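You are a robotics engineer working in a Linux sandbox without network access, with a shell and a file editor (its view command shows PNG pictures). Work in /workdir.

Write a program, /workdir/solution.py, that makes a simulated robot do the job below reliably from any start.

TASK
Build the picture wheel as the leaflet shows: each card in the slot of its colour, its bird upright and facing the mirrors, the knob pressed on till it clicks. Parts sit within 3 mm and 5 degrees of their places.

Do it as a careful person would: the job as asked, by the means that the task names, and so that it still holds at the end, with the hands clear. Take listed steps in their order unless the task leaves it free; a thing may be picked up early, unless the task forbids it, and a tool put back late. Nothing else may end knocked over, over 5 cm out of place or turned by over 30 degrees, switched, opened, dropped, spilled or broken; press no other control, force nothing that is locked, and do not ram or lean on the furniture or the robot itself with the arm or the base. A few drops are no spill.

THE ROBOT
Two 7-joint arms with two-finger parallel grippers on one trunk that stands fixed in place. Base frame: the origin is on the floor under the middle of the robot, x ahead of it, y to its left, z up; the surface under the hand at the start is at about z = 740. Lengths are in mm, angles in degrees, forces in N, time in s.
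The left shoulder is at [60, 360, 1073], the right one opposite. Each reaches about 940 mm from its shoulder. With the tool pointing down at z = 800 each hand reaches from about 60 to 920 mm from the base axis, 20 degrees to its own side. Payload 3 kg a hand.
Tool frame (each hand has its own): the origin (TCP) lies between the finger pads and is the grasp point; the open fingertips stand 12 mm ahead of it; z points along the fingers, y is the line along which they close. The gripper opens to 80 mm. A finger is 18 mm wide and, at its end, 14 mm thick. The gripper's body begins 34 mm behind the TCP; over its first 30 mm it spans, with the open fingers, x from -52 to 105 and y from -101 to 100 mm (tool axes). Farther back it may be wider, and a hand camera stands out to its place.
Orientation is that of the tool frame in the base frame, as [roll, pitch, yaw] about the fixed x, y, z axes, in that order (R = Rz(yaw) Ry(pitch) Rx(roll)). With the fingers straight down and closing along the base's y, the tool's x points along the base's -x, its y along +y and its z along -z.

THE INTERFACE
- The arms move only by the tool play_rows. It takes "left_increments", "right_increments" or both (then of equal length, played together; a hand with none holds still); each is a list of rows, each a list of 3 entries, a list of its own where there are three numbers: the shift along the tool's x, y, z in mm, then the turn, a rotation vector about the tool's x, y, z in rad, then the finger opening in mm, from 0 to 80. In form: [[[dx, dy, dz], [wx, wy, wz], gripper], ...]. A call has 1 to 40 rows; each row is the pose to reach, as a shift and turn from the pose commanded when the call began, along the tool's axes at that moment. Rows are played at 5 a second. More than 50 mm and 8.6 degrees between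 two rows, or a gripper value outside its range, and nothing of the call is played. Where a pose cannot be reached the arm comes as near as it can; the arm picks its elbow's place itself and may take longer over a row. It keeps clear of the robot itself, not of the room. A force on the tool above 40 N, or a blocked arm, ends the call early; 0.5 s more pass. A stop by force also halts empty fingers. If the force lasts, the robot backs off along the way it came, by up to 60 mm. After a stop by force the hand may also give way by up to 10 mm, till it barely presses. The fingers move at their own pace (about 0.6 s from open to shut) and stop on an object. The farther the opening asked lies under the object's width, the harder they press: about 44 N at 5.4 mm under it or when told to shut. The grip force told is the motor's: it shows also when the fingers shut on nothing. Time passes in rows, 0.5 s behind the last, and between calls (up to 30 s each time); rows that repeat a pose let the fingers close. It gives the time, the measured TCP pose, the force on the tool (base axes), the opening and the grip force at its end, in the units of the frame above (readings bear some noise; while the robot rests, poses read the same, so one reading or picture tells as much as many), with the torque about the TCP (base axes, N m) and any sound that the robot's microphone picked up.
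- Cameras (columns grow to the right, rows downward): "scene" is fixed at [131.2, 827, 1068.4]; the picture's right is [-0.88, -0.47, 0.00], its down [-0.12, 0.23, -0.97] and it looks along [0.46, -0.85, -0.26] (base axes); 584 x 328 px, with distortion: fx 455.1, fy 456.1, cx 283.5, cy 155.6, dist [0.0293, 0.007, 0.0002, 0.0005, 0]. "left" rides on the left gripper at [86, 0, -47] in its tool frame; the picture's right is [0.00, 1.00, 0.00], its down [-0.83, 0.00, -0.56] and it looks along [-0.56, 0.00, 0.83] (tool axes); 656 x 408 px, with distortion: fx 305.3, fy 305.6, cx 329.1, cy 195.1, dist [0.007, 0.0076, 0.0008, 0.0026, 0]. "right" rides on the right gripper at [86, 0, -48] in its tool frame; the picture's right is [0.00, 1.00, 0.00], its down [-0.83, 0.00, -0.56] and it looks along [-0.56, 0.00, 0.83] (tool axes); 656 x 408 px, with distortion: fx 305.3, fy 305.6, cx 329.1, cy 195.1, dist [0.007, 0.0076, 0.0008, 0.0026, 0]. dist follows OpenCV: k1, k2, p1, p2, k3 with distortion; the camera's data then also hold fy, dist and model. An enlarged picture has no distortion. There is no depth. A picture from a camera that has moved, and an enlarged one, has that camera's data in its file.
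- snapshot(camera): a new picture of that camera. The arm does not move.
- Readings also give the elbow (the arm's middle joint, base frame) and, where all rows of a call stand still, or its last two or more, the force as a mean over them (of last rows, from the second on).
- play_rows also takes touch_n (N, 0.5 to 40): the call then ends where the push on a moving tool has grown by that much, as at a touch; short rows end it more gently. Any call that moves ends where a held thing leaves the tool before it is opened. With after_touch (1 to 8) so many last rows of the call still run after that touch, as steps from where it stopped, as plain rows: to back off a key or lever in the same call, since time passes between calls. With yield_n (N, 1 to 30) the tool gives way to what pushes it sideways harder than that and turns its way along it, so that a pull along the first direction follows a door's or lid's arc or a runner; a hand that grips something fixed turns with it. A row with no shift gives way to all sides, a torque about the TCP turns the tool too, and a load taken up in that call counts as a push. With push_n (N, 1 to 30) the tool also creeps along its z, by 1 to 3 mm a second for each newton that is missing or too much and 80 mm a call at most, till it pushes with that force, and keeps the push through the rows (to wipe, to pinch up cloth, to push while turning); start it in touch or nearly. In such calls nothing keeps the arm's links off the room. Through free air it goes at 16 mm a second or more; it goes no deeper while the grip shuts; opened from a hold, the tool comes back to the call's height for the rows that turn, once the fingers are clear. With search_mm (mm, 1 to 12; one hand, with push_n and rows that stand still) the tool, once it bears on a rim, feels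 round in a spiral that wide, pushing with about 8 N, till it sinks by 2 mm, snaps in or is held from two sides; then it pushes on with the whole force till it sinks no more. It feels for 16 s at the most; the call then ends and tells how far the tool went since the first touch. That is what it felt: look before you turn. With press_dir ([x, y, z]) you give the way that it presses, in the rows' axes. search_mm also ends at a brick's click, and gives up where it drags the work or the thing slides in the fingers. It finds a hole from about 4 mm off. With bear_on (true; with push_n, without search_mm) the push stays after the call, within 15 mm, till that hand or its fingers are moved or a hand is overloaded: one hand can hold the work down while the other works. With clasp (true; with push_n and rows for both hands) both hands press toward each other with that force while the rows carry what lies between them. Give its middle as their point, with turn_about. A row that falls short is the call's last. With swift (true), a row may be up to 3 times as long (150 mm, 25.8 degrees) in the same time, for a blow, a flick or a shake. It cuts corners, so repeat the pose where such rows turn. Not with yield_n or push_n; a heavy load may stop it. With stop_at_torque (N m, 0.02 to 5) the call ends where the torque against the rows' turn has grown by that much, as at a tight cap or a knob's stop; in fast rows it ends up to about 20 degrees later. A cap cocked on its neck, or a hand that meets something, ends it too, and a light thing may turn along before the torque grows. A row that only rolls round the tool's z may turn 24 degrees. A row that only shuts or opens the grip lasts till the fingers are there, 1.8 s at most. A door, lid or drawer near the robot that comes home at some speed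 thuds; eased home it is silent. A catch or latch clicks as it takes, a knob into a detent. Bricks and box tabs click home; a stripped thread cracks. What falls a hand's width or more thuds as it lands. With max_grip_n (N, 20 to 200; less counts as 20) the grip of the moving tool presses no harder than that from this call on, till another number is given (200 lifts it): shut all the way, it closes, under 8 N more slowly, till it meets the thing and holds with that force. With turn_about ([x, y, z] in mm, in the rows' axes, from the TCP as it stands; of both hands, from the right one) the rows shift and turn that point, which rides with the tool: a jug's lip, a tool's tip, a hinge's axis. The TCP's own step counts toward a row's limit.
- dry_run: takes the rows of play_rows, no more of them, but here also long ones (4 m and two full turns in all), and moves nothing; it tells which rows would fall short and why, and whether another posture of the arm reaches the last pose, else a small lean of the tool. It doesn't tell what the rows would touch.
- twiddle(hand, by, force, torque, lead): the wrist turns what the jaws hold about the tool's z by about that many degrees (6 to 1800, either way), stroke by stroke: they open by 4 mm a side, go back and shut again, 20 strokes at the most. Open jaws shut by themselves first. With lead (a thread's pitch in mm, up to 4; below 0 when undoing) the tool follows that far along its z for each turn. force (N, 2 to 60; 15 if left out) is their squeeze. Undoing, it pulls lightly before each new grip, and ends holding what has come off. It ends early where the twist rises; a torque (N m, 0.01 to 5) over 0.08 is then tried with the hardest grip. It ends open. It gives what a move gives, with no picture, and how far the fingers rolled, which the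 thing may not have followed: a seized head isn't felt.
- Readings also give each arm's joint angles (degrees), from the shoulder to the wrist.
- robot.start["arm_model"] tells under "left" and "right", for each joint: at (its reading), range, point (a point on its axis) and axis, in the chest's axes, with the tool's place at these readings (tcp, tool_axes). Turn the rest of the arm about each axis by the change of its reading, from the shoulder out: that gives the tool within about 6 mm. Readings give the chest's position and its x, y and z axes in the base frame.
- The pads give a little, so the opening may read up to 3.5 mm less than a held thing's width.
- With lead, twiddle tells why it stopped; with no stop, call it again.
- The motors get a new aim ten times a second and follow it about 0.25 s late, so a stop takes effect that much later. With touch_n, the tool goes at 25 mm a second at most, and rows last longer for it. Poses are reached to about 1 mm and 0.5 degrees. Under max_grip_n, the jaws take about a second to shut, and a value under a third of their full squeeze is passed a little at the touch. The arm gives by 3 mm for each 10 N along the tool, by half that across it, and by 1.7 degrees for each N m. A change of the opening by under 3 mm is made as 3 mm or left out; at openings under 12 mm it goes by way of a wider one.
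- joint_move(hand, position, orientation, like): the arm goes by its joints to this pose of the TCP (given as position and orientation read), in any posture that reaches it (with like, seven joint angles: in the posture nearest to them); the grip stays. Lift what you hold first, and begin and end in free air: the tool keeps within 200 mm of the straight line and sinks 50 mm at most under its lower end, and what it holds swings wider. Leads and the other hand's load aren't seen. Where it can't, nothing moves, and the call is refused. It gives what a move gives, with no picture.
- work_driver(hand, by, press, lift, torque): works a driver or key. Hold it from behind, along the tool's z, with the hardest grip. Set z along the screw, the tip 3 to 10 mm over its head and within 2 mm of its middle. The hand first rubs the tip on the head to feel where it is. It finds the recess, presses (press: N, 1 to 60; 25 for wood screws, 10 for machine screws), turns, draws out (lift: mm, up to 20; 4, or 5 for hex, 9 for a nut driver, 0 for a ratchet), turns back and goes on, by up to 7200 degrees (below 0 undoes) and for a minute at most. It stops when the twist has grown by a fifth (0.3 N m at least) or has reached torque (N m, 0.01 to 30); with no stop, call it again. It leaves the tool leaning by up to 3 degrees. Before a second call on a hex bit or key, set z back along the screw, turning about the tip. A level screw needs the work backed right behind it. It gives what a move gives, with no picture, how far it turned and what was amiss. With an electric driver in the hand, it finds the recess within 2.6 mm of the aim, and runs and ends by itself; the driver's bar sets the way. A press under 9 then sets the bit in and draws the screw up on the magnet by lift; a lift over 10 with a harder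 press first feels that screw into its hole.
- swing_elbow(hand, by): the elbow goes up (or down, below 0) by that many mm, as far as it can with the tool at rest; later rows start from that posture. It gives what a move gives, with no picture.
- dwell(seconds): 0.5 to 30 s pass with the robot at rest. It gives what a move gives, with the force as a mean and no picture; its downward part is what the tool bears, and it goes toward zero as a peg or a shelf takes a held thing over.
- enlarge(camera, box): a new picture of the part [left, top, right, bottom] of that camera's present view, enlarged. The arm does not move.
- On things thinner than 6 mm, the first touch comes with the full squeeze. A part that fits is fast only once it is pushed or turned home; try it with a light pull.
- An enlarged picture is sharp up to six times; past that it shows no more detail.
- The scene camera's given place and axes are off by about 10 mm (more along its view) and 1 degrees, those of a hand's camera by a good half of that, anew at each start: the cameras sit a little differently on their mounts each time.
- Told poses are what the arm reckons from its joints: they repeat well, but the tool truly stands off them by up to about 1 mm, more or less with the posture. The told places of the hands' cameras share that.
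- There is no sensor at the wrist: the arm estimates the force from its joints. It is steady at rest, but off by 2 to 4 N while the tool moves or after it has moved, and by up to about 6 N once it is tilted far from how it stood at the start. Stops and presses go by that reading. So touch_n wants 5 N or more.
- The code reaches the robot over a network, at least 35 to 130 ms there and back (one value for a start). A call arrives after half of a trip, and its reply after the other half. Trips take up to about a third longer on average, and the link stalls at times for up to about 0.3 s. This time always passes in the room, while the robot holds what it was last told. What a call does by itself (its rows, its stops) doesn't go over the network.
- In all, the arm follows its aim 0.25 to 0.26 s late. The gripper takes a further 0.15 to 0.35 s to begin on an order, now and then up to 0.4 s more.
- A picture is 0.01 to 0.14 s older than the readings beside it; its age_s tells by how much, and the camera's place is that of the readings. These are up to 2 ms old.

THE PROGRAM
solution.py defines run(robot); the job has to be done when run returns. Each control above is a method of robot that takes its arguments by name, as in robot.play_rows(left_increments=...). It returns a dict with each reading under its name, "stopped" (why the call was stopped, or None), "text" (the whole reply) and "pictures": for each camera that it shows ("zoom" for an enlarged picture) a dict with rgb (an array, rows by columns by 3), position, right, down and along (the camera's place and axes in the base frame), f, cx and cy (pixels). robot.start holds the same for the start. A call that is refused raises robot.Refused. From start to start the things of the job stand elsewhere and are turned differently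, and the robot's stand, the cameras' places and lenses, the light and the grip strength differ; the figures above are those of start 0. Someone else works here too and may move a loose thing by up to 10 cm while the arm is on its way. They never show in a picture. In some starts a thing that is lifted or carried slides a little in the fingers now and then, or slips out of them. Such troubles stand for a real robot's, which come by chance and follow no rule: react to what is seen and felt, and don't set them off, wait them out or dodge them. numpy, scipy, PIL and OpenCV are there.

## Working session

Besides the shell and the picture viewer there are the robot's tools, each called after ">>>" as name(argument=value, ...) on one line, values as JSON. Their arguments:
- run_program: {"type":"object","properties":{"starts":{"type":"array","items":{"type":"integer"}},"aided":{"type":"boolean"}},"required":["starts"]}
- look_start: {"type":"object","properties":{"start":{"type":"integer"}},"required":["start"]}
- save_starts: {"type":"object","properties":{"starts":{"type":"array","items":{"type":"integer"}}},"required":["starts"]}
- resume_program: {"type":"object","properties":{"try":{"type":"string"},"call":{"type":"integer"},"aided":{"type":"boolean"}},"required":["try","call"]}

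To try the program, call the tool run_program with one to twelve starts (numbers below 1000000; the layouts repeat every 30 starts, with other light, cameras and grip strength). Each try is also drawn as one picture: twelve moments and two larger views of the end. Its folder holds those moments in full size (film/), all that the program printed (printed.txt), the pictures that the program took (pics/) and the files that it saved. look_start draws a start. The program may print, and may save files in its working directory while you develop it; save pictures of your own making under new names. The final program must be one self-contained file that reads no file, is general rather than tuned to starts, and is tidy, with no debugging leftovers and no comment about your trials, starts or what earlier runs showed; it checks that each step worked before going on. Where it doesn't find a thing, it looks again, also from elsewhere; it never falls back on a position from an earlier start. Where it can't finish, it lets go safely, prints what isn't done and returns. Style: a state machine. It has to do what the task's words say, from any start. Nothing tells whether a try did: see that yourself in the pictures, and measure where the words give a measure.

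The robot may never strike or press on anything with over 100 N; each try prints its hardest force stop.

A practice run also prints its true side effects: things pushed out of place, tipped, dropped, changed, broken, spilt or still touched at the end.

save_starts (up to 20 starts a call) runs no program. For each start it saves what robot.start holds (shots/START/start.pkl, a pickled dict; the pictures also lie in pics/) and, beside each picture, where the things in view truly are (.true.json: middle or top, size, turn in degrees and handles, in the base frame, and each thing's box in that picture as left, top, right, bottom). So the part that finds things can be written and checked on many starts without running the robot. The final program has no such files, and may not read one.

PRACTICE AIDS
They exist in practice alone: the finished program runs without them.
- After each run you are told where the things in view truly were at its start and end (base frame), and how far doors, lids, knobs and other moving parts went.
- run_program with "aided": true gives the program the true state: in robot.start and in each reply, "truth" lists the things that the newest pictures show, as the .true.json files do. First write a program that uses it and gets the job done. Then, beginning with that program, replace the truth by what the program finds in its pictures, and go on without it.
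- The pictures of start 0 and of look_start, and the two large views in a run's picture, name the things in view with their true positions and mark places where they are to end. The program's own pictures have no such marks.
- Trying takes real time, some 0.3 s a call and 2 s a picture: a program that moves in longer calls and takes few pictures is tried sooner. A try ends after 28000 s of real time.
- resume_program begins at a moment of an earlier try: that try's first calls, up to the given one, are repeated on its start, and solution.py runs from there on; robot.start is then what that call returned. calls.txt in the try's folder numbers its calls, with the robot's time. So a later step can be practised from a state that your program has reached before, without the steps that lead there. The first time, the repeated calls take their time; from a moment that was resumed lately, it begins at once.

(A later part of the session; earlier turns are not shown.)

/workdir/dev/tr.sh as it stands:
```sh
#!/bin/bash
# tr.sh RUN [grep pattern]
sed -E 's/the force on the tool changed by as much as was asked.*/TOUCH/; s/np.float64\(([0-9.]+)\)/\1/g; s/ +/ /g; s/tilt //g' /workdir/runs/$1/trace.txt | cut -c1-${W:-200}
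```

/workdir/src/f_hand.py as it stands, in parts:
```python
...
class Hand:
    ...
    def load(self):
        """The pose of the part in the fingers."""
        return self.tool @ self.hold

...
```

```bash
cd /workdir && cat src/f_hand.py
```

```text
# ---------------------------------------------------------------- moving a hand

WRIST, APPROACH = 150.0, 35.0


class Trouble(Exception):
    """A step did not go as it should."""


class Hand:
    """One arm with its gripper and camera. All hands share one list, whose item is the last reading."""

    def __init__(self, robot, name, readings):
        self.robot, self.name, self.readings = robot, name, readings
        self.side = 1 if name == "left" else -1
        self.shoulder = np.add(robot.start["chest position"], robot.start["arm_model"][name]["point"][0])
        picture = robot.start["pictures"][name]
        self.mount = Mount(picture, np.array(self.read("position")))
        self.lens = self.tool[:3, :3].T @ camera_axes(picture)
        self.f, self.middle = picture["f"], np.array([picture["cx"], picture["cy"]])
        self.size = np.array(picture["rgb"].shape[1::-1])
        self.opening = 80.0
        self.part, self.hold, self.hold_width = None, None, 0.0
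        self.clicked = self.stuck = False

    def read(self, key):
        return self.readings[0][f"{self.name}_{key}"]

    @property
    def tool(self):
        axes = Rotation.from_euler("xyz", self.read("orientation"), degrees=True).as_matrix()
        return pose(self.read("position") + self.mount.offset, axes)

    @property
    def width(self):
        return self.read("grip_width")

    @property
    def eye(self):
        """The camera's pose in the tool frame."""
        return pose(self.lens @ self.mount.place, self.lens @ self.mount.axes)

    @property
    def load(self):
        """The pose of the part in the fingers."""
        return self.tool @ self.hold

    def shapes(self):
        """Gripper and load, in the tool frame."""
        held = [shape.moved(self.hold, False) for shape in MODELS[self.part]] if self.part else []
        return fingers(max(self.width, self.opening)) + PALM + held

    def body(self):
        return Body(fingers(self.width) + PALM, self.tool)

    def heading(self, at):
        return bearing_of(at[:3, 3] - self.shoulder)

    def roll(self, at):
        """How far a pose turns the last joint from the middle of its range."""
        return wrap(yaw_of(at) - self.heading(at) + 45 * self.side)

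    def swing(self, start, end):
        """The change of yaw between two poses, the way round that the wrist allows."""
        return self.roll(end) - self.roll(start) + self.heading(end) - self.heading(start)

    def strain(self, at):
        """By how many millimetres and degrees a pose lies outside what the arm does with ease."""
        arm = carry(at, -Z * 207) - self.shoulder
        arm -= 88 * unit(arm - at[:3, 2] * (arm @ at[:3, 2]))
        length = np.linalg.norm(arm)
        dip = 12 + np.degrees(np.arccos(np.clip((length ** 2 + 393 ** 2 - 327 ** 2) / (2 * length * 393), -1, 1)))
        bent_back = 90 - angle(at[:3, 2], turn(np.cross(Z, arm), dip - 90) @ arm)
        return max(0, 240 - length, length - 706) + max(0, abs(self.roll(at)) - WRIST) + max(0, bent_back - 27)

    def note(self, reply):
        """Takes in the readings after a move; tells why that stopped, if it did."""
        self.readings[0] = reply
        self.clicked |= any(sound in str(reply.get("heard")) for sound in ("snap", "click"))
        if self.part and self.opening == 0 and self.width < 0.5 * self.hold_width:
            part, self.part = self.part, None
            raise Trouble(f"the {part} slipped out of the fingers")
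        return reply["stopped"]

    def play(self, rows, **options):
        try:
            return self.note(self.robot.play_rows(**{f"{self.name}_increments": rows}, **options))
        except self.robot.Refused as refusal:
            raise Trouble(f"a move was refused: {refusal}") from refusal

    def between(self, start, end, shares):
        """Poses on the way from start to end."""
        swing = self.swing(start, end)
        rest = Rotation.from_matrix(start[:3, :3].T @ turn(Z, -swing) @ end[:3, :3]).as_rotvec()
        return [pose(start[:3, 3] + share * (end[:3, 3] - start[:3, 3]),
                     turn(Z, share * swing) @ start[:3, :3] @ Rotation.from_rotvec(share * rest).as_matrix())
                for share in shares]

    def midway(self, start, end):
        """A pose halfway. A wrist that swings and tilts far at once may flip over, so it then does each in turn."""
        halfway = self.between(start, end, [0.5])[0]
        if abs(lean(start) - lean(end)) < 45:
            return halfway
        return pose(halfway[:3, 3], tool_axes(yaw_of(max(start, end, key=lean))))

    def move(self, *targets, step=40.0, rest=0, **options):
        """Goes through the poses in straight lines, step mm a row and gently down; tells why it stopped, if it did."""
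        path, last = [], self.tool
        for target in targets:
            swing = self.swing(last, target)
            bend = twist(pose(axes=turn(Z, swing)) @ last, target)
            drop = (last - target)[2, 3] * (target is targets[-1])
            count = int(np.ceil(max(gap(last, target) / step, drop / 15.0, (abs(swing) + bend) / 8.0, 1e-3)))
            path += self.between(last, target, np.arange(1, count + 1) / count)
            last = target
        path += [last] * rest
        origin = self.tool
        while path:
            rows = []
            while path and len(rows) < 40 and (not rows or abs(self.swing(origin, path[0])) < 150):
                last = path.pop(0)
                change = inverse(origin) @ last
                rotation = Rotation.from_matrix(change[:3, :3]).as_rotvec()
                rows.append([change[:3, 3].tolist(), rotation.tolist(), self.opening])
            stopped = self.play(rows, **options)
            if stopped:
                return stopped
            origin = last
        return None

    def reach(self, *targets, within=5.0):
        """Like move, through free air: the last pose has to be reached."""
        for _ in range(2):
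            stopped = self.move(*targets)
            if gap(self.tool, targets[-1]) < within and twist(self.tool, targets[-1]) < 0.6 * within:
                return
            if stopped:
                break
            targets = targets[-1:]
        self.stuck = not stopped
        raise Trouble(f"the {self.name} hand did not get where it should")

    def elbow_astray(self):
        joints = self.read("joint angles")
        return self.stuck or abs(joints[2]) > (70 if self.part else 30) or abs(joints[4]) > 115 or joints[5] < -25

    def axes_at(self, joints):
        """The tool's axes at these joint angles."""
        model = self.robot.start["arm_model"][self.name]
        turns = [turn(axis, joint - at) for axis, at, joint in zip(model["axis"], model["at"], joints)]
        return np.linalg.multi_dot(turns + [np.transpose(model["tool_axes"])])

    def move_joints(self, at, like):
        """Goes to a pose in the posture nearest to these joint angles; tells whether there was a way."""
        orientation = Rotation.from_matrix(at[:3, :3]).as_euler("xyz", degrees=True)
        try:
            self.note(self.robot.joint_move(hand=self.name, position=(at[:3, 3] - self.mount.offset).tolist(),
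                                            orientation=orientation.tolist(), like=list(map(float, like))))
        except self.robot.Refused:
            return False
        return True

    def raise_elbow(self, at):
        """Goes to a pose in the arm's plain posture, from which it creeps away as it works; in stages if need be."""
        plain = [-self.side * self.heading(at), 20, 0, 120, 0, 50, self.side * self.roll(at) - 45]
        self.stuck = False
        if not self.move_joints(at, plain):
            for like in np.linspace(self.read("joint angles"), plain, 5)[1:-1]:
                self.move_joints(pose(at[:3, 3], self.axes_at(like)), like)
            self.move_joints(at, plain)

    def settle(self, target, within=0.45):
        """Takes out most of what is left between the tool and a pose."""
        for _ in range(4):
            if gap(self.tool, target) < within and twist(self.tool, target) < 0.5:
                return
            far = gap(self.tool, target) > 2 or twist(self.tool, target) > 2
            self.move(self.between(self.tool, target, [1.0 if far else 0.7])[0], step=12)

    def lower(self, target, touch=8.0, step=4.0):
        """Goes slowly to a pose till something is met; tells how far short of the pose that left it."""
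        way = unit((target - self.tool)[:3, 3])
        for _ in range(2):
            before = np.array(self.read("wrist_force"))
            stopped = self.move(target, step=step, touch_n=touch)
            left = (target - self.tool)[:3, 3] @ way
            if not stopped or left < 1.5 or np.linalg.norm(self.read("wrist_force") - before) > 0.5 * touch:
                break
        return left

    def stay(self, rows, **options):
        self.play([[[0.0] * 3, [0.0] * 3, self.opening]] * rows, **options)

    def feel_in(self, force):
        """Feels round for the hole that the load bears on, and pushes it down till it sinks no more."""
        self.stay(2, push_n=force, search_mm=3, press_dir=(self.tool[:3, :3].T @ -Z).tolist())

    def grip(self, opening, force=None):
        self.opening = float(opening)
        self.stay(2, **({"max_grip_n": force} if force else {}))

    def release(self, opening):
        self.part = None
        self.grip(min(opening, 80.0))

    def let_go(self, back=APPROACH):
        self.release(self.width + 13)
        self.move(self.tool @ pose(-Z * back), step=12)

    def vantage(self, point, distance, yaw, pitch):
        """The tool's pose from which the camera looks straight at a point."""
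        axes = tool_axes(yaw, pitch)
        return pose(point - axes @ (self.eye[:3, 3] + distance * self.eye[:3, 2]), axes)

    def look(self, point=None, radius=None, hidden=()):
        """A picture that holds a ball of this radius round a point, or else the whole view."""
        half, middle = self.size / 2, self.size / 2
        if point is not None:
            local = carry(inverse(self.tool @ self.eye), point)
            if local[2] > 20:
                slant = np.linalg.norm(local) / local[2]
                half = half * np.clip(radius * slant * self.f / local[2] / half[1], 1 / 6, 1)
                middle = np.clip(self.middle + self.f * local[:2] / local[2], half, self.size - half)
        return self.crop(middle - half, middle + half, hidden)

    def scan(self, closely, hidden):
        """The whole view and then, if asked, its four quarters."""
        yield self.look(hidden=hidden)
        for corner in itertools.product((0, 0.45), repeat=2) if closely else ():
            yield self.crop(self.size * corner, self.size * np.add(corner, 0.55), hidden)

    def crop(self, low, high, hidden):
        corners = np.round(np.concatenate([low, high])).astype(int).tolist()
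        picture = self.robot.enlarge(camera=self.name, box=corners)["pictures"]["zoom"]
        return View(picture, self.read("position"), self.mount, [Body(fingers(self.width), self.tool), *hidden])
```

```bash
cd /workdir && cat src/c_parts.py
```

```text
# Each part's z is its axis. Bearing and knob have their origin in the middle, the others at the foot.
# A card's x points out of its picture, the knob's hole opens toward -z, and the red slot lies at +x.
TIP_HEIGHT, SLOT_RADIUS, DISC, SLOT_DEPTH, CARD_HEIGHT = 119.0, 70.0, 6.0, 9.0, 52.0
SEAT = {"bearing": 35.0, "platter": 40.0, "drum": 46.0, "knob": 121.0}
UNDERSIDE = {"bearing": 5.0, "knob": 11.0}
BOARD = 8.0

TIP = Shape(lathe((3, 109), (3, 118), (2, TIP_HEIGHT), sides=24), "any")
SPINDLE = [Shape(lathe((4, 30), (4, 109), sides=24), "any"), TIP]
SLOTS = [pose(axes=turn(Z, -45 * k)) @ pose((SLOT_RADIUS, 0, DISC), turn(Z, 180)) for k in range(8)]
SLOT_BLOCK = box((-6.8, 6.8), (-23.5, 23.5), (0, SLOT_DEPTH))
HOLDER = Shape(box((-5.5, 5.5), (-23.5, 23.5), (0, SLOT_DEPTH)))
MODELS = {
    "foot": [Shape(lathe((59.8, 0), (60, 1), (60, 8), (55, 11.8)), "wood"), Shape(lathe((17, 12), (17, 30)))] + SPINDLE,
    "bearing": [Shape(lathe((13.4, -5), (14, -4.4), (14, 4.4), (13.4, 5)), "brass"),
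                Shape(ring(5.4, 5, 32), "any", Z), Shape(ring(5.4, -5, 32), "any", -Z)],
    "platter": [Shape(octagon((15, DISC), (15, 28))), Shape(lathe((85, 0), (85, 5), (84, DISC)), "dark")]
               + [Shape(carry(slot, SLOT_BLOCK), "vivid") for slot in SLOTS],
    "drum": [Shape(octagon((33.3, 3.2), (33.3, 46.7))), Shape(octagon((34, 46.7), (34, 50)), "dark"),
             Shape(lathe((12.9, 50), (12.9, 61.3), (12.2, 62)), "brass"),
             Shape(octagon((33.9, 0.05), (33.9, 3.2)), "any"),
             Shape(octagon((16.4, 0)), "dark", -Z)],
    "knob": [Shape(sphere(11.98), "ball")],
}
for _colour in COLOURS:
    MODELS[_colour] = [Shape(box((-1.5, 1.5), (-19.9, 19.9), (0.05, CARD_HEIGHT - 0.05)), _colour, None, False),
                       Shape(box((1.6,), (-17.15, 17.15), (12.9, 49.05)), "not " + _colour, X, False),
                       Shape(box((-1.5, 1.6), (-19.9, 19.9), (CARD_HEIGHT,)), _colour, Z, True),
                       *(Shape(box((-1.5, 1.6), (y,), (0, CARD_HEIGHT)), _colour, np.sign(y) * Y, True)
                         for y in (-20, 20))]
MIDDLE = {"foot": 59.0, "bearing": 0.0, "platter": 10.0, "drum": 45.0, "knob": 0.0, **dict.fromkeys(COLOURS, 28.0)}
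EXTENT = {"foot": 75.0, "bearing": 24.0, "platter": 92.0, "drum": 52.0, "knob": 21.0, **dict.fromkeys(COLOURS, 38.0)}

PALM = [Shape(box((-23, 23), (-102, 102), (-34, -100))), Shape(box((-53, -28), (-22, 22), (-44, -90))),
        Shape(box((66, 106), (-17, 17), (-29, -68))), Shape(box((20, 75), (-10, 10), (-46, -85))),
        Shape(lathe((52, -95), (60, -260), sides=8))]


@functools.lru_cache(maxsize=64)
def fingers(opening):
    inner = opening / 2
    pad = box((-9.5, 9.5), (inner - 0.3, inner + 14), (-9, 12))
    shank = np.vstack([box((-10.5, 10.5), (inner + 6, inner + 16), (-9,)),
                       box((-12, 12), (inner + 6, inner + 32), (-34,))])
    return [Shape(points * (1, side, 1)) for side in (1, -1) for points in (pad, shank)]


# For each part: the height of the grasp point in its frame, and the force of the grip.
GRIPS = {"bearing": (8.5, 30), "platter": (25, 50), "drum": (46, 40), "knob": (7.0, 60),
         **dict.fromkeys(COLOURS, (47, 30))}
# The eight ways in which a card may lie in one place; the first four have the same outline.
CARD_WAYS = [pose(Z * CARD_HEIGHT / 2, turn(Z, face) @ turn(X, spin)) @ pose(-Z * CARD_HEIGHT / 2)
             for spin in (0, 180, 90, 270) for face in (0, 180)]


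def grips(name):
    """Ways to take a part other than the knob, as poses of the tool in its frame."""
    height = GRIPS[name][0]
    if name in COLOURS:
        for flip in CARD_WAYS[:4]:
            yield flip @ pose(Z * height, tool_axes(-90))
            yield from (flip @ pose(Z * 22, turn(X, 90)) @ pose(Z * 15, tool_axes(yaw)) for yaw in (90, -90))
            for (z, spin), pitch in itertools.product(((18, 0), (18, 180), (26, 90)), (0, 14, -22, -42)):
                tips = pose((2, 0, z), turn(X, spin) @ tool_axes(0, 90 + pitch))
                yield flip @ tips @ pose((-7 * np.sign(pitch), 0, -11.8))
        return
    for end in [pose()] + [pose(Z * 50, turn(X, 180))] * (name == "drum"):
        for yaw, pitch in itertools.product(range(0, 360, 5 if name == "bearing" else 45), (0, 12, -12, 24, -24)):
            yield end @ pose(Z * (height + abs(pitch) / 8 * (name != "drum")), tool_axes(yaw, pitch))
            if name == "drum" and abs(pitch) < 20:
                yield end @ pose(Z * 13, tool_axes(yaw, 90 + pitch)) @ pose(-Z * 8)


def span(name, hold):
    """The width of a part between the fingers, and the opening with which they go round it."""
    width = float(np.ptp(carry(hold, MODELS[name][0].points)[:, 1]))
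    return width, min(80.0, width + 14)


def by_edges(name, hold):
    return name in COLOURS and abs(hold[1, 0]) < 0.7


def lean(hold):
    """How far a tool is from pointing down the axis of what it holds."""
    return angle(hold[:3, 2], -Z)


def middle_of(name, at):
    return carry(at, Z * MIDDLE[name])


def lowest(shapes, at):
    return min(carry(at, shape.points)[:, 2].min() for shape in shapes)


def cloud(shapes, at):
    """Points a few millimetres apart on the edges and faces of solid shapes."""
    parts = []
    for shape in shapes:
        if shape.planes is not None:
            if shape.cloud is None:
                corners = shape.points[ConvexHull(shape.points).simplices]
                steps = int(np.clip(np.ptp(shape.points, axis=0).max() / 4, 2, 60))
                mixes = np.array([(i, j, steps - i - j) for i in range(steps + 1) for j in range(steps + 1 - i)])
                points = np.vstack([shape.points, (mixes / steps @ corners).reshape(-1, 3)])
                cell = max(3.0, np.ptp(shape.points, axis=0).max() / 35)
                shape.cloud = points[np.unique(np.round(points / cell), axis=0, return_index=True)[1]]
            parts.append(shape.cloud)
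    return carry(at, np.vstack(parts))


def clearance(shapes, at, points):
    """Roughly how far these solids, at a pose, stay from a cloud of points."""
    local = carry(inverse(at), points)
    least = 50.0
    for shape in shapes:
        near = local[np.all((local > shape.points.min(axis=0) - 50) & (local < shape.points.max(axis=0) + 50), axis=1)]
        if len(near) and shape.planes is not None:
            least = min(least, (near @ shape.planes[:, :3].T + shape.planes[:, 3]).max(axis=1).min())
    return least
```

```bash
cd /workdir; W=170 dev/tr.sh 045_start402 | sed -n '154,215p'
```

```text
 INJECTED drop of purple at [640.2 10.3 918.1]
 LANDED ([665.0, -113.0, 755.0], 87, -162.0)
 TROUBLE the purple slipped out of the fingers #348 q [0.89]
[recover purple] #348 t=537
[check purple] #350 t=540
 at seat purple q 0.13 off [ 2.9 -0.8 7.9] lean 24.9 yaw 7.4 ERR [ 6.3 188.5 61.1] 25/87 dyaw 103.4
 TROUBLE the purple is not on the wheel #353 q [0.13]
[recover purple] #353 t=542
[locate purple] #353 t=542
 measure purple True [ 673.9 -135.8 751.4] ERR [ 1.2 2. -2.4] 87/87 dyaw 77.2 q 0.18
[grasp purple] #359 t=554
 grasp at right [ 666.8 -111.4 764.3] yaw 18 lean 34 cost 117
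 grasp at left [ 666.8 -111.4 764.3] yaw 18 lean 34 cost 252
 lower left 0.4 F [2.8, -0.8, 0.5]
 took right 51.1 [1.0, -2.0, 3.3] [20.7, 69.7, 0.1, 50.2, 4.4, 94.2, 2.1]
[set_down purple] #366 t=569
 #370 right [583.6, -403.1, 754.6] F [0.8, -1.2, 1.5] w 51.1 stopped in row 7 (right hand): TOUCH
 lower left 2.4 F [1.4, -0.7, 5.4]
[locate purple] #373 t=582
 measure purple True [ 609.4 -411. 738.8] ERR [ 1.9 1.7 -1.9] 89/90 dyaw -40.9 q 0.00
[grasp purple] #377 t=589
 grasp at right [ 592.5 -405.1 748.8] yaw 160 lean 1 cost 63
 grasp at left [ 574.9 -398.8 750.7] yaw 160 lean 41 cost 245
 TROUBLE the purple is not where it was #379 q [1.0]
[recover purple] #379 t=597
[locate purple] #379 t=597
 measure purple True [ 559.9 -393.6 740.4] ERR [ 1.4 1.7 -1. ] 91/90 dyaw 3.7 q 0.00
[grasp purple] #386 t=609
 grasp at right [ 576.9 -399.6 749.9] yaw -20 lean 1 cost 51
 grasp at left [ 574.4 -398.7 751.6] yaw 160 lean 41 cost 242
 #390 right [577.5, -401.2, 752.5] F [0.3, -1.1, 0.2] w 54.2 stopped in row 9 (right hand): the force on the tool passed its limit at 40 N (the readings are from after th
 lower left 2.4 F [-2.9, -0.7, 5.5]
 took right 39.0 [-0.9, -2.1, 5.0] [10.1, 32.5, -12.0, 129.7, 20.0, 19.9, 1.0]
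 meeting: giver yaw 19 lean 111, taker yaw -109 lean 111 alpha 90 -> 0
[inspect_card purple] #393 t=625
 TROUBLE the picture of the purple card does not show #396 q [0.35]
[recover purple] #396 t=631
 meeting: giver yaw 19 lean 111, taker yaw -109 lean 111 alpha 90 -> 0
[inspect_card purple] #396 t=631
 TROUBLE the picture of the purple card does not show #399 q [0.39]
[recover purple] #399 t=632
 meeting: giver yaw 19 lean 111, taker yaw -109 lean 111 alpha 90 -> 0
[inspect_card purple] #399 t=632
 TROUBLE the picture of the purple card does not show #402 q [0.35]
[recover purple] #402 t=634
 meeting: giver yaw 19 lean 111, taker yaw -109 lean 111 alpha 90 -> 0
[inspect_card purple] #402 t=634
 TROUBLE the picture of the purple card does not show #405 q [0.33]
[recover purple] #405 t=634
 meeting: giver yaw 19 lean 111, taker yaw -109 lean 111 alpha 90 -> 0
[inspect_card purple] #405 t=634
 TROUBLE the picture of the purple card does not show #408 q [0.37]
[recover purple] #408 t=636
 meeting: giver yaw 19 lean 111, taker yaw -109 lean 111 alpha 90 -> 0
[inspect_card purple] #408 t=636
 TROUBLE the picture of the purple card does not show #411 q [0.32]
[give_up purple] #411 t=637
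[set_down purple] #411 t=637
 #415 right [641.6, -389.9, 752.5] F [1.1, -0.3, 1.6] w 39.0 stopped in row 7 (right hand): TOUCH
 #416 right [641.1, -390.4, 752.4] F [1.3, -0.8, 0.8] w 39.0 stopped in row 2 (right hand): TOUCH
 lower left 2.9 F [1.3, -0.8, 0.8]
[finish purple] #418 t=653
```

```bash
cd /workdir && W=170 dev/tr.sh 045_start403 | sed -n '50,110p'; echo; W=170 dev/tr.sh 045_start407 | sed -n '203,240p'
```

```text
[aim red] #128 t=213
 INJECTED drop of red at [540.6 22.7 919.5]
 LANDED ([619.0, 54.0, 741.0], 90, -109.0)
 TROUBLE the red slipped out of the fingers #131 q [0.75]
[recover red] #131 t=218
[check red] #133 t=220
 at seat red q 0.11 off [-1.6 0.9 9.9] lean 3.6 yaw 0.8 ERR [-78.8 -32. 81. ] 4/90 dyaw 87.3
 TROUBLE the red is not on the wheel #136 q [0.11]
[recover red] #136 t=223
[locate red] #136 t=223
 measure red True [595.7 63.1 742. ] ERR [1.2 0.4 0.6] 91/90 dyaw 11.1 q 0.17
[grasp red] #144 t=237
 grasp at right [619.7 52.4 753.2] yaw 71 lean 22 cost 102
 grasp at left [620.4 54.4 751.4] yaw -110 lean 1 cost 96
 lower left 3.7 F [-1.6, 0.3, 5.8]
 TROUBLE the fingers met something on their way to the red #149 q [0.88]
[recover red] #149 t=248
[locate red] #149 t=248
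 measure red True [644.7 45.7 740.9] ERR [1.2 0.4 0.4] 89/90 dyaw 8.2 q 0.17
[grasp red] #153 t=255
 grasp at right [619.7 52.4 752.9] yaw 71 lean 22 cost 145
 grasp at left [620.4 54.3 751.2] yaw -110 lean 1 cost 139
 lower left 3.5 F [0.1, 2.7, 6.3]
 TROUBLE the fingers met something on their way to the red #157 q [0.9]
[recover red] #157 t=264
[locate red] #157 t=264
 measure red True [595.6 63. 741.9] ERR [1.1 0.3 0.5] 91/90 dyaw -1.4 q 0.20
[grasp red] #161 t=272
 grasp at right [615.3 56. 753. ] yaw -20 lean 43 cost 166
 grasp at left [615.3 56. 753. ] yaw -20 lean 43 cost 168
 #162 right [635.5, 47.4, 826.6] F [2.0, 0.4, -1.6] w 54.4 right hand out of reach, approached as far as the arm can: row 20 (row 20: the arm is stretched; short by 7.0 m
 #163 right [635.4, 46.9, 814.4] F [0.0, 0.6, -2.0] w 54.4 right hand out of reach, approached as far as the arm can: row 2 (row 2: the arm is stretched; short by 12.0 mm
 TROUBLE the right hand did not get where it should #163 q [0.2]
[recover red] #163 t=280
[locate red] #163 t=280
 elbow right [22.4, 36.3, 15.9, 87.8, -10.9, 57.3, 60.9] -> [35.2, 35.4, 0.1, 87.7, -0.3, 57.0, 55.0]
 measure red True [644.7 45.7 741. ] ERR [1.2 0.3 0.4] 89/90 dyaw 9.1 q 0.20
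[grasp red] #169 t=288
 grasp at right [615.4 56.1 753. ] yaw -20 lean 43 cost 182
 grasp at left [620.3 54.3 751.2] yaw -110 lean 1 cost 178
 #170 right [635.7, 47.1, 841.1] F [2.3, 0.1, -0.3] w 54.4 right hand out of reach, approached as far as the arm can: row 19 (row 19: the arm is stretched; short by 7.0 m
 #171 right [634.9, 46.3, 822.1] F [-0.1, 0.3, -0.7] w 54.4 right hand out of reach, approached as far as the arm can: row 2 (row 2: the arm is stretched; short by 7.0 mm
 TROUBLE the right hand did not get where it should #171 q [0.2]
[recover red] #171 t=296
[locate red] #171 t=296
 elbow right [27.3, 35.8, 9.9, 87.8, -6.7, 57.2, 58.9] -> [35.2, 35.2, 0.1, 88.1, -0.2, 56.7, 54.9]
 measure red True [595.6 62.9 742.1] ERR [1.1 0.2 0.6] 91/90 dyaw 0.0 q 0.21
[grasp red] #177 t=303
 grasp at right [615.3 56. 753.1] yaw -20 lean 43 cost 164
 grasp at left [615.3 56. 753.1] yaw -20 lean 43 cost 166
 #178 right [635.8, 46.5, 833.4] F [1.2, 0.7, -0.8] w 54.4 right hand out of reach, approached as far as the arm can: row 20 (row 20: the arm is stretched; short by 14.0 
 #179 right [635.6, 46.6, 813.6] F [0.8, 0.2, -0.2] w 54.4 right hand out of reach, approached as far as the arm can: row 2 (row 2: the arm is stretched; short by 7.0 mm 
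 TROUBLE the right hand did not get where it should #179 q [0.21]
[recover red] #179 t=312
[locate red] #179 t=312
 elbow right [25.5, 36.1, 12.2, 87.6, -8.6, 57.3, 59.7] -> [35.1, 35.4, 0.2, 87.8, -0.3, 56.8, 54.9]
 measure red True [595.6 63.3 742. ] ERR [1.1 0.6 0.5] 91/90 dyaw 6.4 q 0.17
[grasp red] #185 t=319
 grasp at right [615.3 56.3 753.1] yaw -20 lean 43 cost 166
 grasp at left [615.3 56.3 753.1] yaw -20 lean 43 cost 167
 #186 right [635.4, 47.2, 839.9] F [1.3, -0.1, -0.1] w 54.4 right hand out of reach, approached as far as the arm can: row 19 (row 19: the arm is stretched; short by 7.0 

 INJECTED drop of pink at [ 548.9 -170.4 919.9]
 LANDED ([545.0, -180.0, 766.0], 1, -103.0)
 TROUBLE the pink slipped out of the fingers #400 q [0.94]
[recover pink] #400 t=643
[check pink] #402 t=646
 at seat pink q 0.10 off [-0.9 -0.6 0.7] lean 5.2 yaw -0.3 ERR [37.2 79.9 46. ] 5/0 dyaw -9.0
 TROUBLE the pink is not on the wheel #405 q [0.09]
[recover pink] #405 t=649
[locate pink] #405 t=649
 elbow right [36.0, 6.8, -33.8, 108.8, 4.0, 65.6, -89.3] -> [4.3, 5.8, -0.8, 108.6, 0.3, 65.8, -86.8]
 measure pink True [ 545.4 -178.9 741.4] ERR [0.3 1.2 1.4] 0/0 dyaw 0.2 q 0.98
[grasp pink] #413 t=663
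 grasp at right [ 556.5 -181.4 762.1] yaw 167 lean 48 cost 227
 grasp at left [ 556.5 -181.4 762.1] yaw 167 lean 48 cost 429
 #417 right [571.5, -184.3, 776.9] F [-1.8, 2.2, -0.2] w 53.6 stopped in row 4 (right hand): TOUCH
 #418 right [571.0, -184.7, 776.9] F [-2.2, 2.7, 3.2] w 53.6 stopped in row 4 (right hand): TOUCH
 lower left 21.9 F [-2.2, 2.7, 3.2]
 TROUBLE the fingers met something on their way to the pink #418 q [0.96]
[recover pink] #418 t=675
[locate pink] #418 t=675
 measure pink True [ 545.9 -178.5 740. ] ERR [0.8 1.6 0. ] 0/0 dyaw 0.3 q 0.99
[grasp pink] #423 t=686
 grasp at right [ 557. -180.9 760.8] yaw 167 lean 48 cost 268
 grasp at left [ 557. -180.9 760.8] yaw 167 lean 48 cost 470
 #428 right [573.5, -183.7, 776.8] F [-2.4, 1.7, 2.6] w 53.6 stopped in row 4 (right hand): TOUCH
 #429 right [572.1, -184.3, 776.4] F [-3.9, 1.5, 3.2] w 53.6 stopped in row 4 (right hand): TOUCH
 lower left 21.8 F [-3.9, 1.5, 3.2]
 TROUBLE the fingers met something on their way to the pink #429 q [1.0]
[recover pink] #429 t=698
[locate pink] #429 t=698
 measure pink True [ 546. -178.6 739.8] ERR [ 0.9 1.5 -0.2] 0/0 dyaw 0.3 q 0.99
[grasp pink] #434 t=709
 grasp at right [ 557.1 -181.1 760.6] yaw 167 lean 48 cost 308
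 grasp at left [ 557.1 -181.1 760.6] yaw 167 lean 48 cost 511
 #441 right [573.3, -184.4, 776.4] F [-2.3, 1.3, -1.1] w 53.6 stopped in row 4 (right hand): TOUCH
 lower left 23.2 F [-2.3, 1.3, -1.1]
 TROUBLE the fingers met something on their way to the pink #441 q [0.89]
[recover pink] #441 t=722
```

```bash
cd /workdir && sed -n 1,30p dev/replay.py | cut -c1-200; grep -E "^(14[5-9]|15[4-7]) " runs/045_start403/calls.txt | cut -c1-220; timeout 500 python dev/replay.py runs/045_start402 389 395 396 399 2>&1 | tail -5
```

```text
"""replay.py RUN [calls..] [own]: feeds a recorded run's replies to the present code, state by state from the recorded snapshots."""
import sys,pickle,glob,os,copy
import numpy as np, cv2
sys.path.insert(0,'/workdir/dev')
class End(BaseException): pass
def load(run,own=False):
    import build
    G={'_LIVE':True,'__name__':'sol','_SKEW':[0]}
    exec(compile(open(f'{run}/solution.py').read() if own else build.s,'solution.py','exec'),G)
    if not own: G['Hand'].reach=lambda s,*t,**k: s.move(*t)
    return G
def replay(run,want=None,own=False,G=None,recal=True,states=None):
    L=pickle.load(open(f'{run}/rec.pkl','rb')); G=G or load(run,own); S=pickle.load(open(f'{run}/snaps.pkl','rb'))
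    fs=sorted(glob.glob(f'{run}/pics/*_zoom.png'),key=lambda f:int(os.path.basename(f).split('_')[0]))
    fs=fs[len(fs)-sum(1 for e in L if e[0]=='enlarge' and not isinstance(e[2],str)):]
    moved=lambda e: isinstance(e[2],dict) and 'left_position' in e[2] and e[0]!='enlarge'
    class R:
        class Refused(Exception): pass
        start=L[0][2]; n=0; extra=0; hi=0
        def __getattr__(s,m):
            def call(**kw):
                if m=='dry_run' and L[min(s.n+1,len(L)-1)][0]!='dry_run': return {'text':''}
                if m!='enlarge' and (s.n>=s.hi or L[s.n+1][0]!=m or ('left_increments' in kw)!=('left_increments' in L[s.n+1][1])):
                    s.extra+=1
                    if s.extra>8: print('diverged at',s.n); raise End
                    G['_SKEW'][0]+=1
                    return dict([e[2] for e in L[:s.n+1] if moved(e)][-1],stopped=None)
                s.extra=0
                while m=='enlarge' and s.n<s.hi and L[s.n+1][0]!='enlarge':
                    s.n+=1; G['_SKEW'][0]-=1
145 243.8 s play_rows
146 243.9 s enlarge
147 244.7 s play_rows
148 245.5 s play_rows
149 247.9 s play_rows
154 261.2 s play_rows
155 261.3 s enlarge
156 262.1 s play_rows
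157 264.5 s play_rows
  took right 39.0 [-0.9, -2.1, 5.0] [10.1, 32.5, -12.0, 129.7, 20.0, 19.9, 1.0]
[inspect_card purple] #393 t=0
  TROUBLE the picture of the purple card does not show #396 q [0.35]
[inspect_card purple] #396 t=0
  TROUBLE the picture of the purple card does not show #399 q [0.39]
```

View /workdir/tmp/a.png

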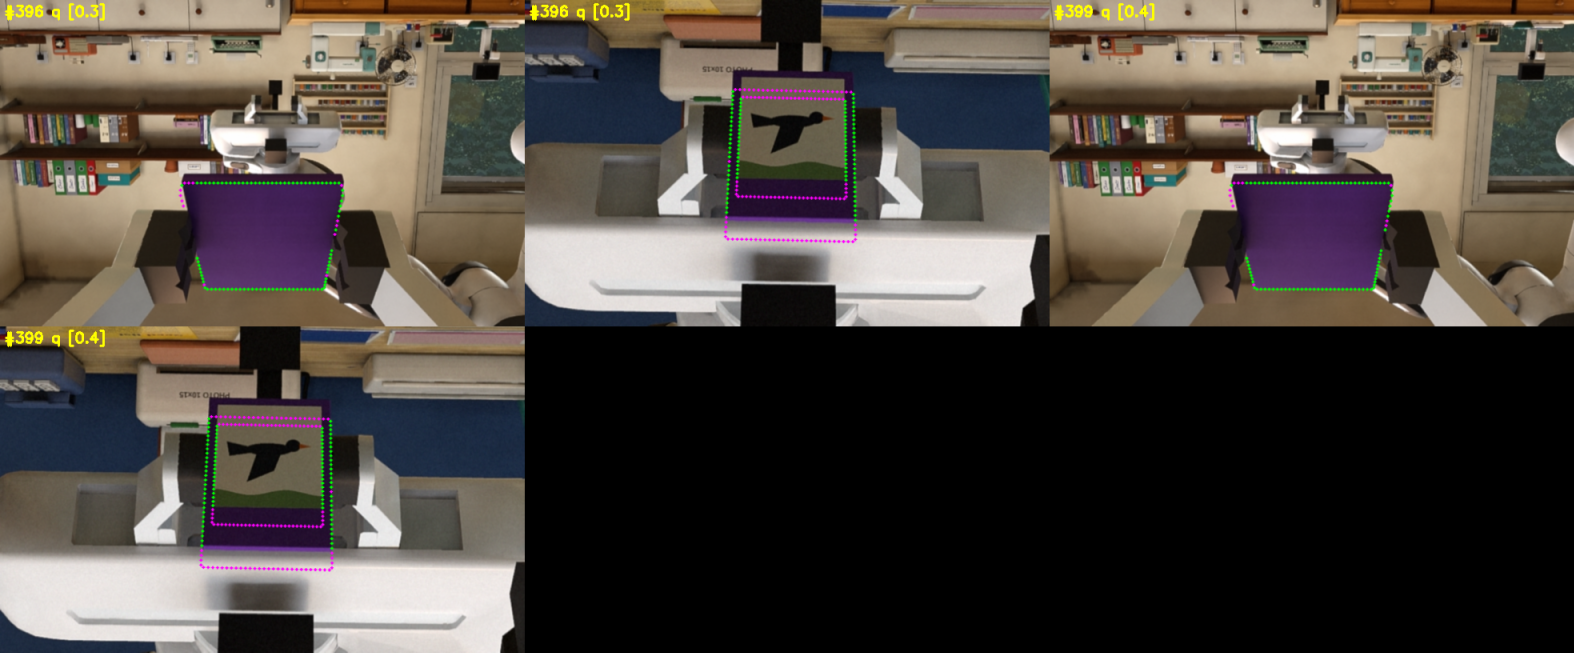

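```bash
cd /workdir && python - <<'E'
import pickle,numpy as np
L=pickle.load(open('runs/045_start403/rec.pkl','rb'))
for i in list(range(145,151))+[157]:
    m,kw,r=L[i][:3]
    if m=='play_rows':
        k=[k for k in kw if 'incr' in k][0]; h=k.split('_')[0]
        print(i,h,len(kw[k]),np.round(kw[k][-1][0],1),kw[k][-1][2],{a:b for a,b in kw.items() if a!=k},r[h+'_position'],r[h+'_orientation'],r[h+'_wrist_force'],r[h+'_grip_width'],str(r['stopped'])[:100])
L=pickle.load(open('runs/045_start402/rec.pkl','rb'))
for i in list(range(387,394)):
    m,kw,r=L[i][:3]
    if m=='play_rows':
        k=[k for k in kw if 'incr' in k][0]; h=k.split('_')[0]
        print(i,h,len(kw[k]),np.round(kw[k][-1][0],1),kw[k][-1][2],{a:b for a,b in kw.items() if a!=k},r[h+'_position'],r[h+'_orientation'],r[h+'_wrist_force'],r[h+'_grip_width'],str(r['stopped'])[:400])
S=pickle.load(open('runs/045_start403/snaps.pkl','rb')) if 0 else None
E
grep -i -E "offset|calib" runs/045_start403/trace.txt | head
```

```text
145 right 14 [-59.9   9.4 104. ] 65.90000000000002 {} [624.5, 64.7, 786.1] [179.1, -22.1, -109.4] [-1.0, -0.7, 0.4] 66.2 None
147 right 1 [-2.6  0.6 11.2] 65.90000000000002 {} [622.6, 62.8, 774.0] [179.6, -22.2, -109.1] [0.3, 0.0, 0.2] 66.2 None
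148 right 1 [-0.2 -0.2 -0.7] 65.90000000000002 {} [623.6, 63.0, 774.6] [179.6, -22.3, -109.1] [-1.3, -0.3, 0.0] 66.2 None
149 right 9 [ 0.   0.6 24.8] 65.90000000000002 {'touch_n': 8.0} [620.7, 55.6, 755.0] [179.9, -22.4, -109.6] [-1.6, 0.3, 5.8] 66.2 None
150 right 19 [  55.8   20.  -118. ] 65.90000000000002 {} [599.9, 55.3, 882.1] [-179.9, -3.2, 171.9] [-0.2, 0.5, -0.5] 66.2 None
157 right 9 [ 0.   0.2 24.9] 65.9 {'touch_n': 8.0} [619.8, 56.3, 754.8] [-180.0, -22.4, -109.7] [0.1, 2.7, 6.3] 66.2 None
387 right 26 [-54.    6.6 107.9] 53.8 {} [577.8, -399.7, 785.0] [179.9, -0.7, 160.2] [-0.2, -1.5, 0.0] 54.2 None
389 right 1 [-0.9 -0.8 10. ] 53.8 {} [578.2, -400.5, 775.3] [179.9, -0.7, 160.2] [0.5, -0.2, 0.1] 54.2 None
390 right 9 [-0.1 -0.2 25.3] 53.8 {'touch_n': 8.0} [577.5, -401.2, 752.5] [179.9, -0.7, 160.2] [0.3, -1.1, 0.2] 54.2 stopped in row 9 (right hand): the force on the tool passed its limit at 40 N (the readings are from after the stop); the commanded pose is now the measured one
391 right 1 [-0.3  0.8  2.5] 53.8 {'touch_n': 8.0} [577.8, -400.5, 752.4] [-180.0, -0.6, 160.2] [-2.9, -0.7, 5.5] 54.2 None
392 right 2 [0. 0. 0.] 0.0 {'max_grip_n': 20} [578.1, -400.9, 752.4] [179.9, -0.5, 160.0] [-0.9, -2.1, 5.0] 39.0 None
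393 right 4 [  0.2   0.  -25. ] 0.0 {} [577.6, -400.3, 775.2] [179.7, -0.8, 160.0] [0.2, -1.6, -1.8] 39.0 None
  calibrated right [ 82.9   0.4 -50.1] [514.5 -45.3 739.9] ERR [0.5 0.6 0.4] tilt 0/0  q 0.92
  calibrated left [ 90.1  -5.  -48.1] [514.9 -44.6 739.4] ERR [ 1.   1.4 -0.1] tilt 0/0  q 0.93
```

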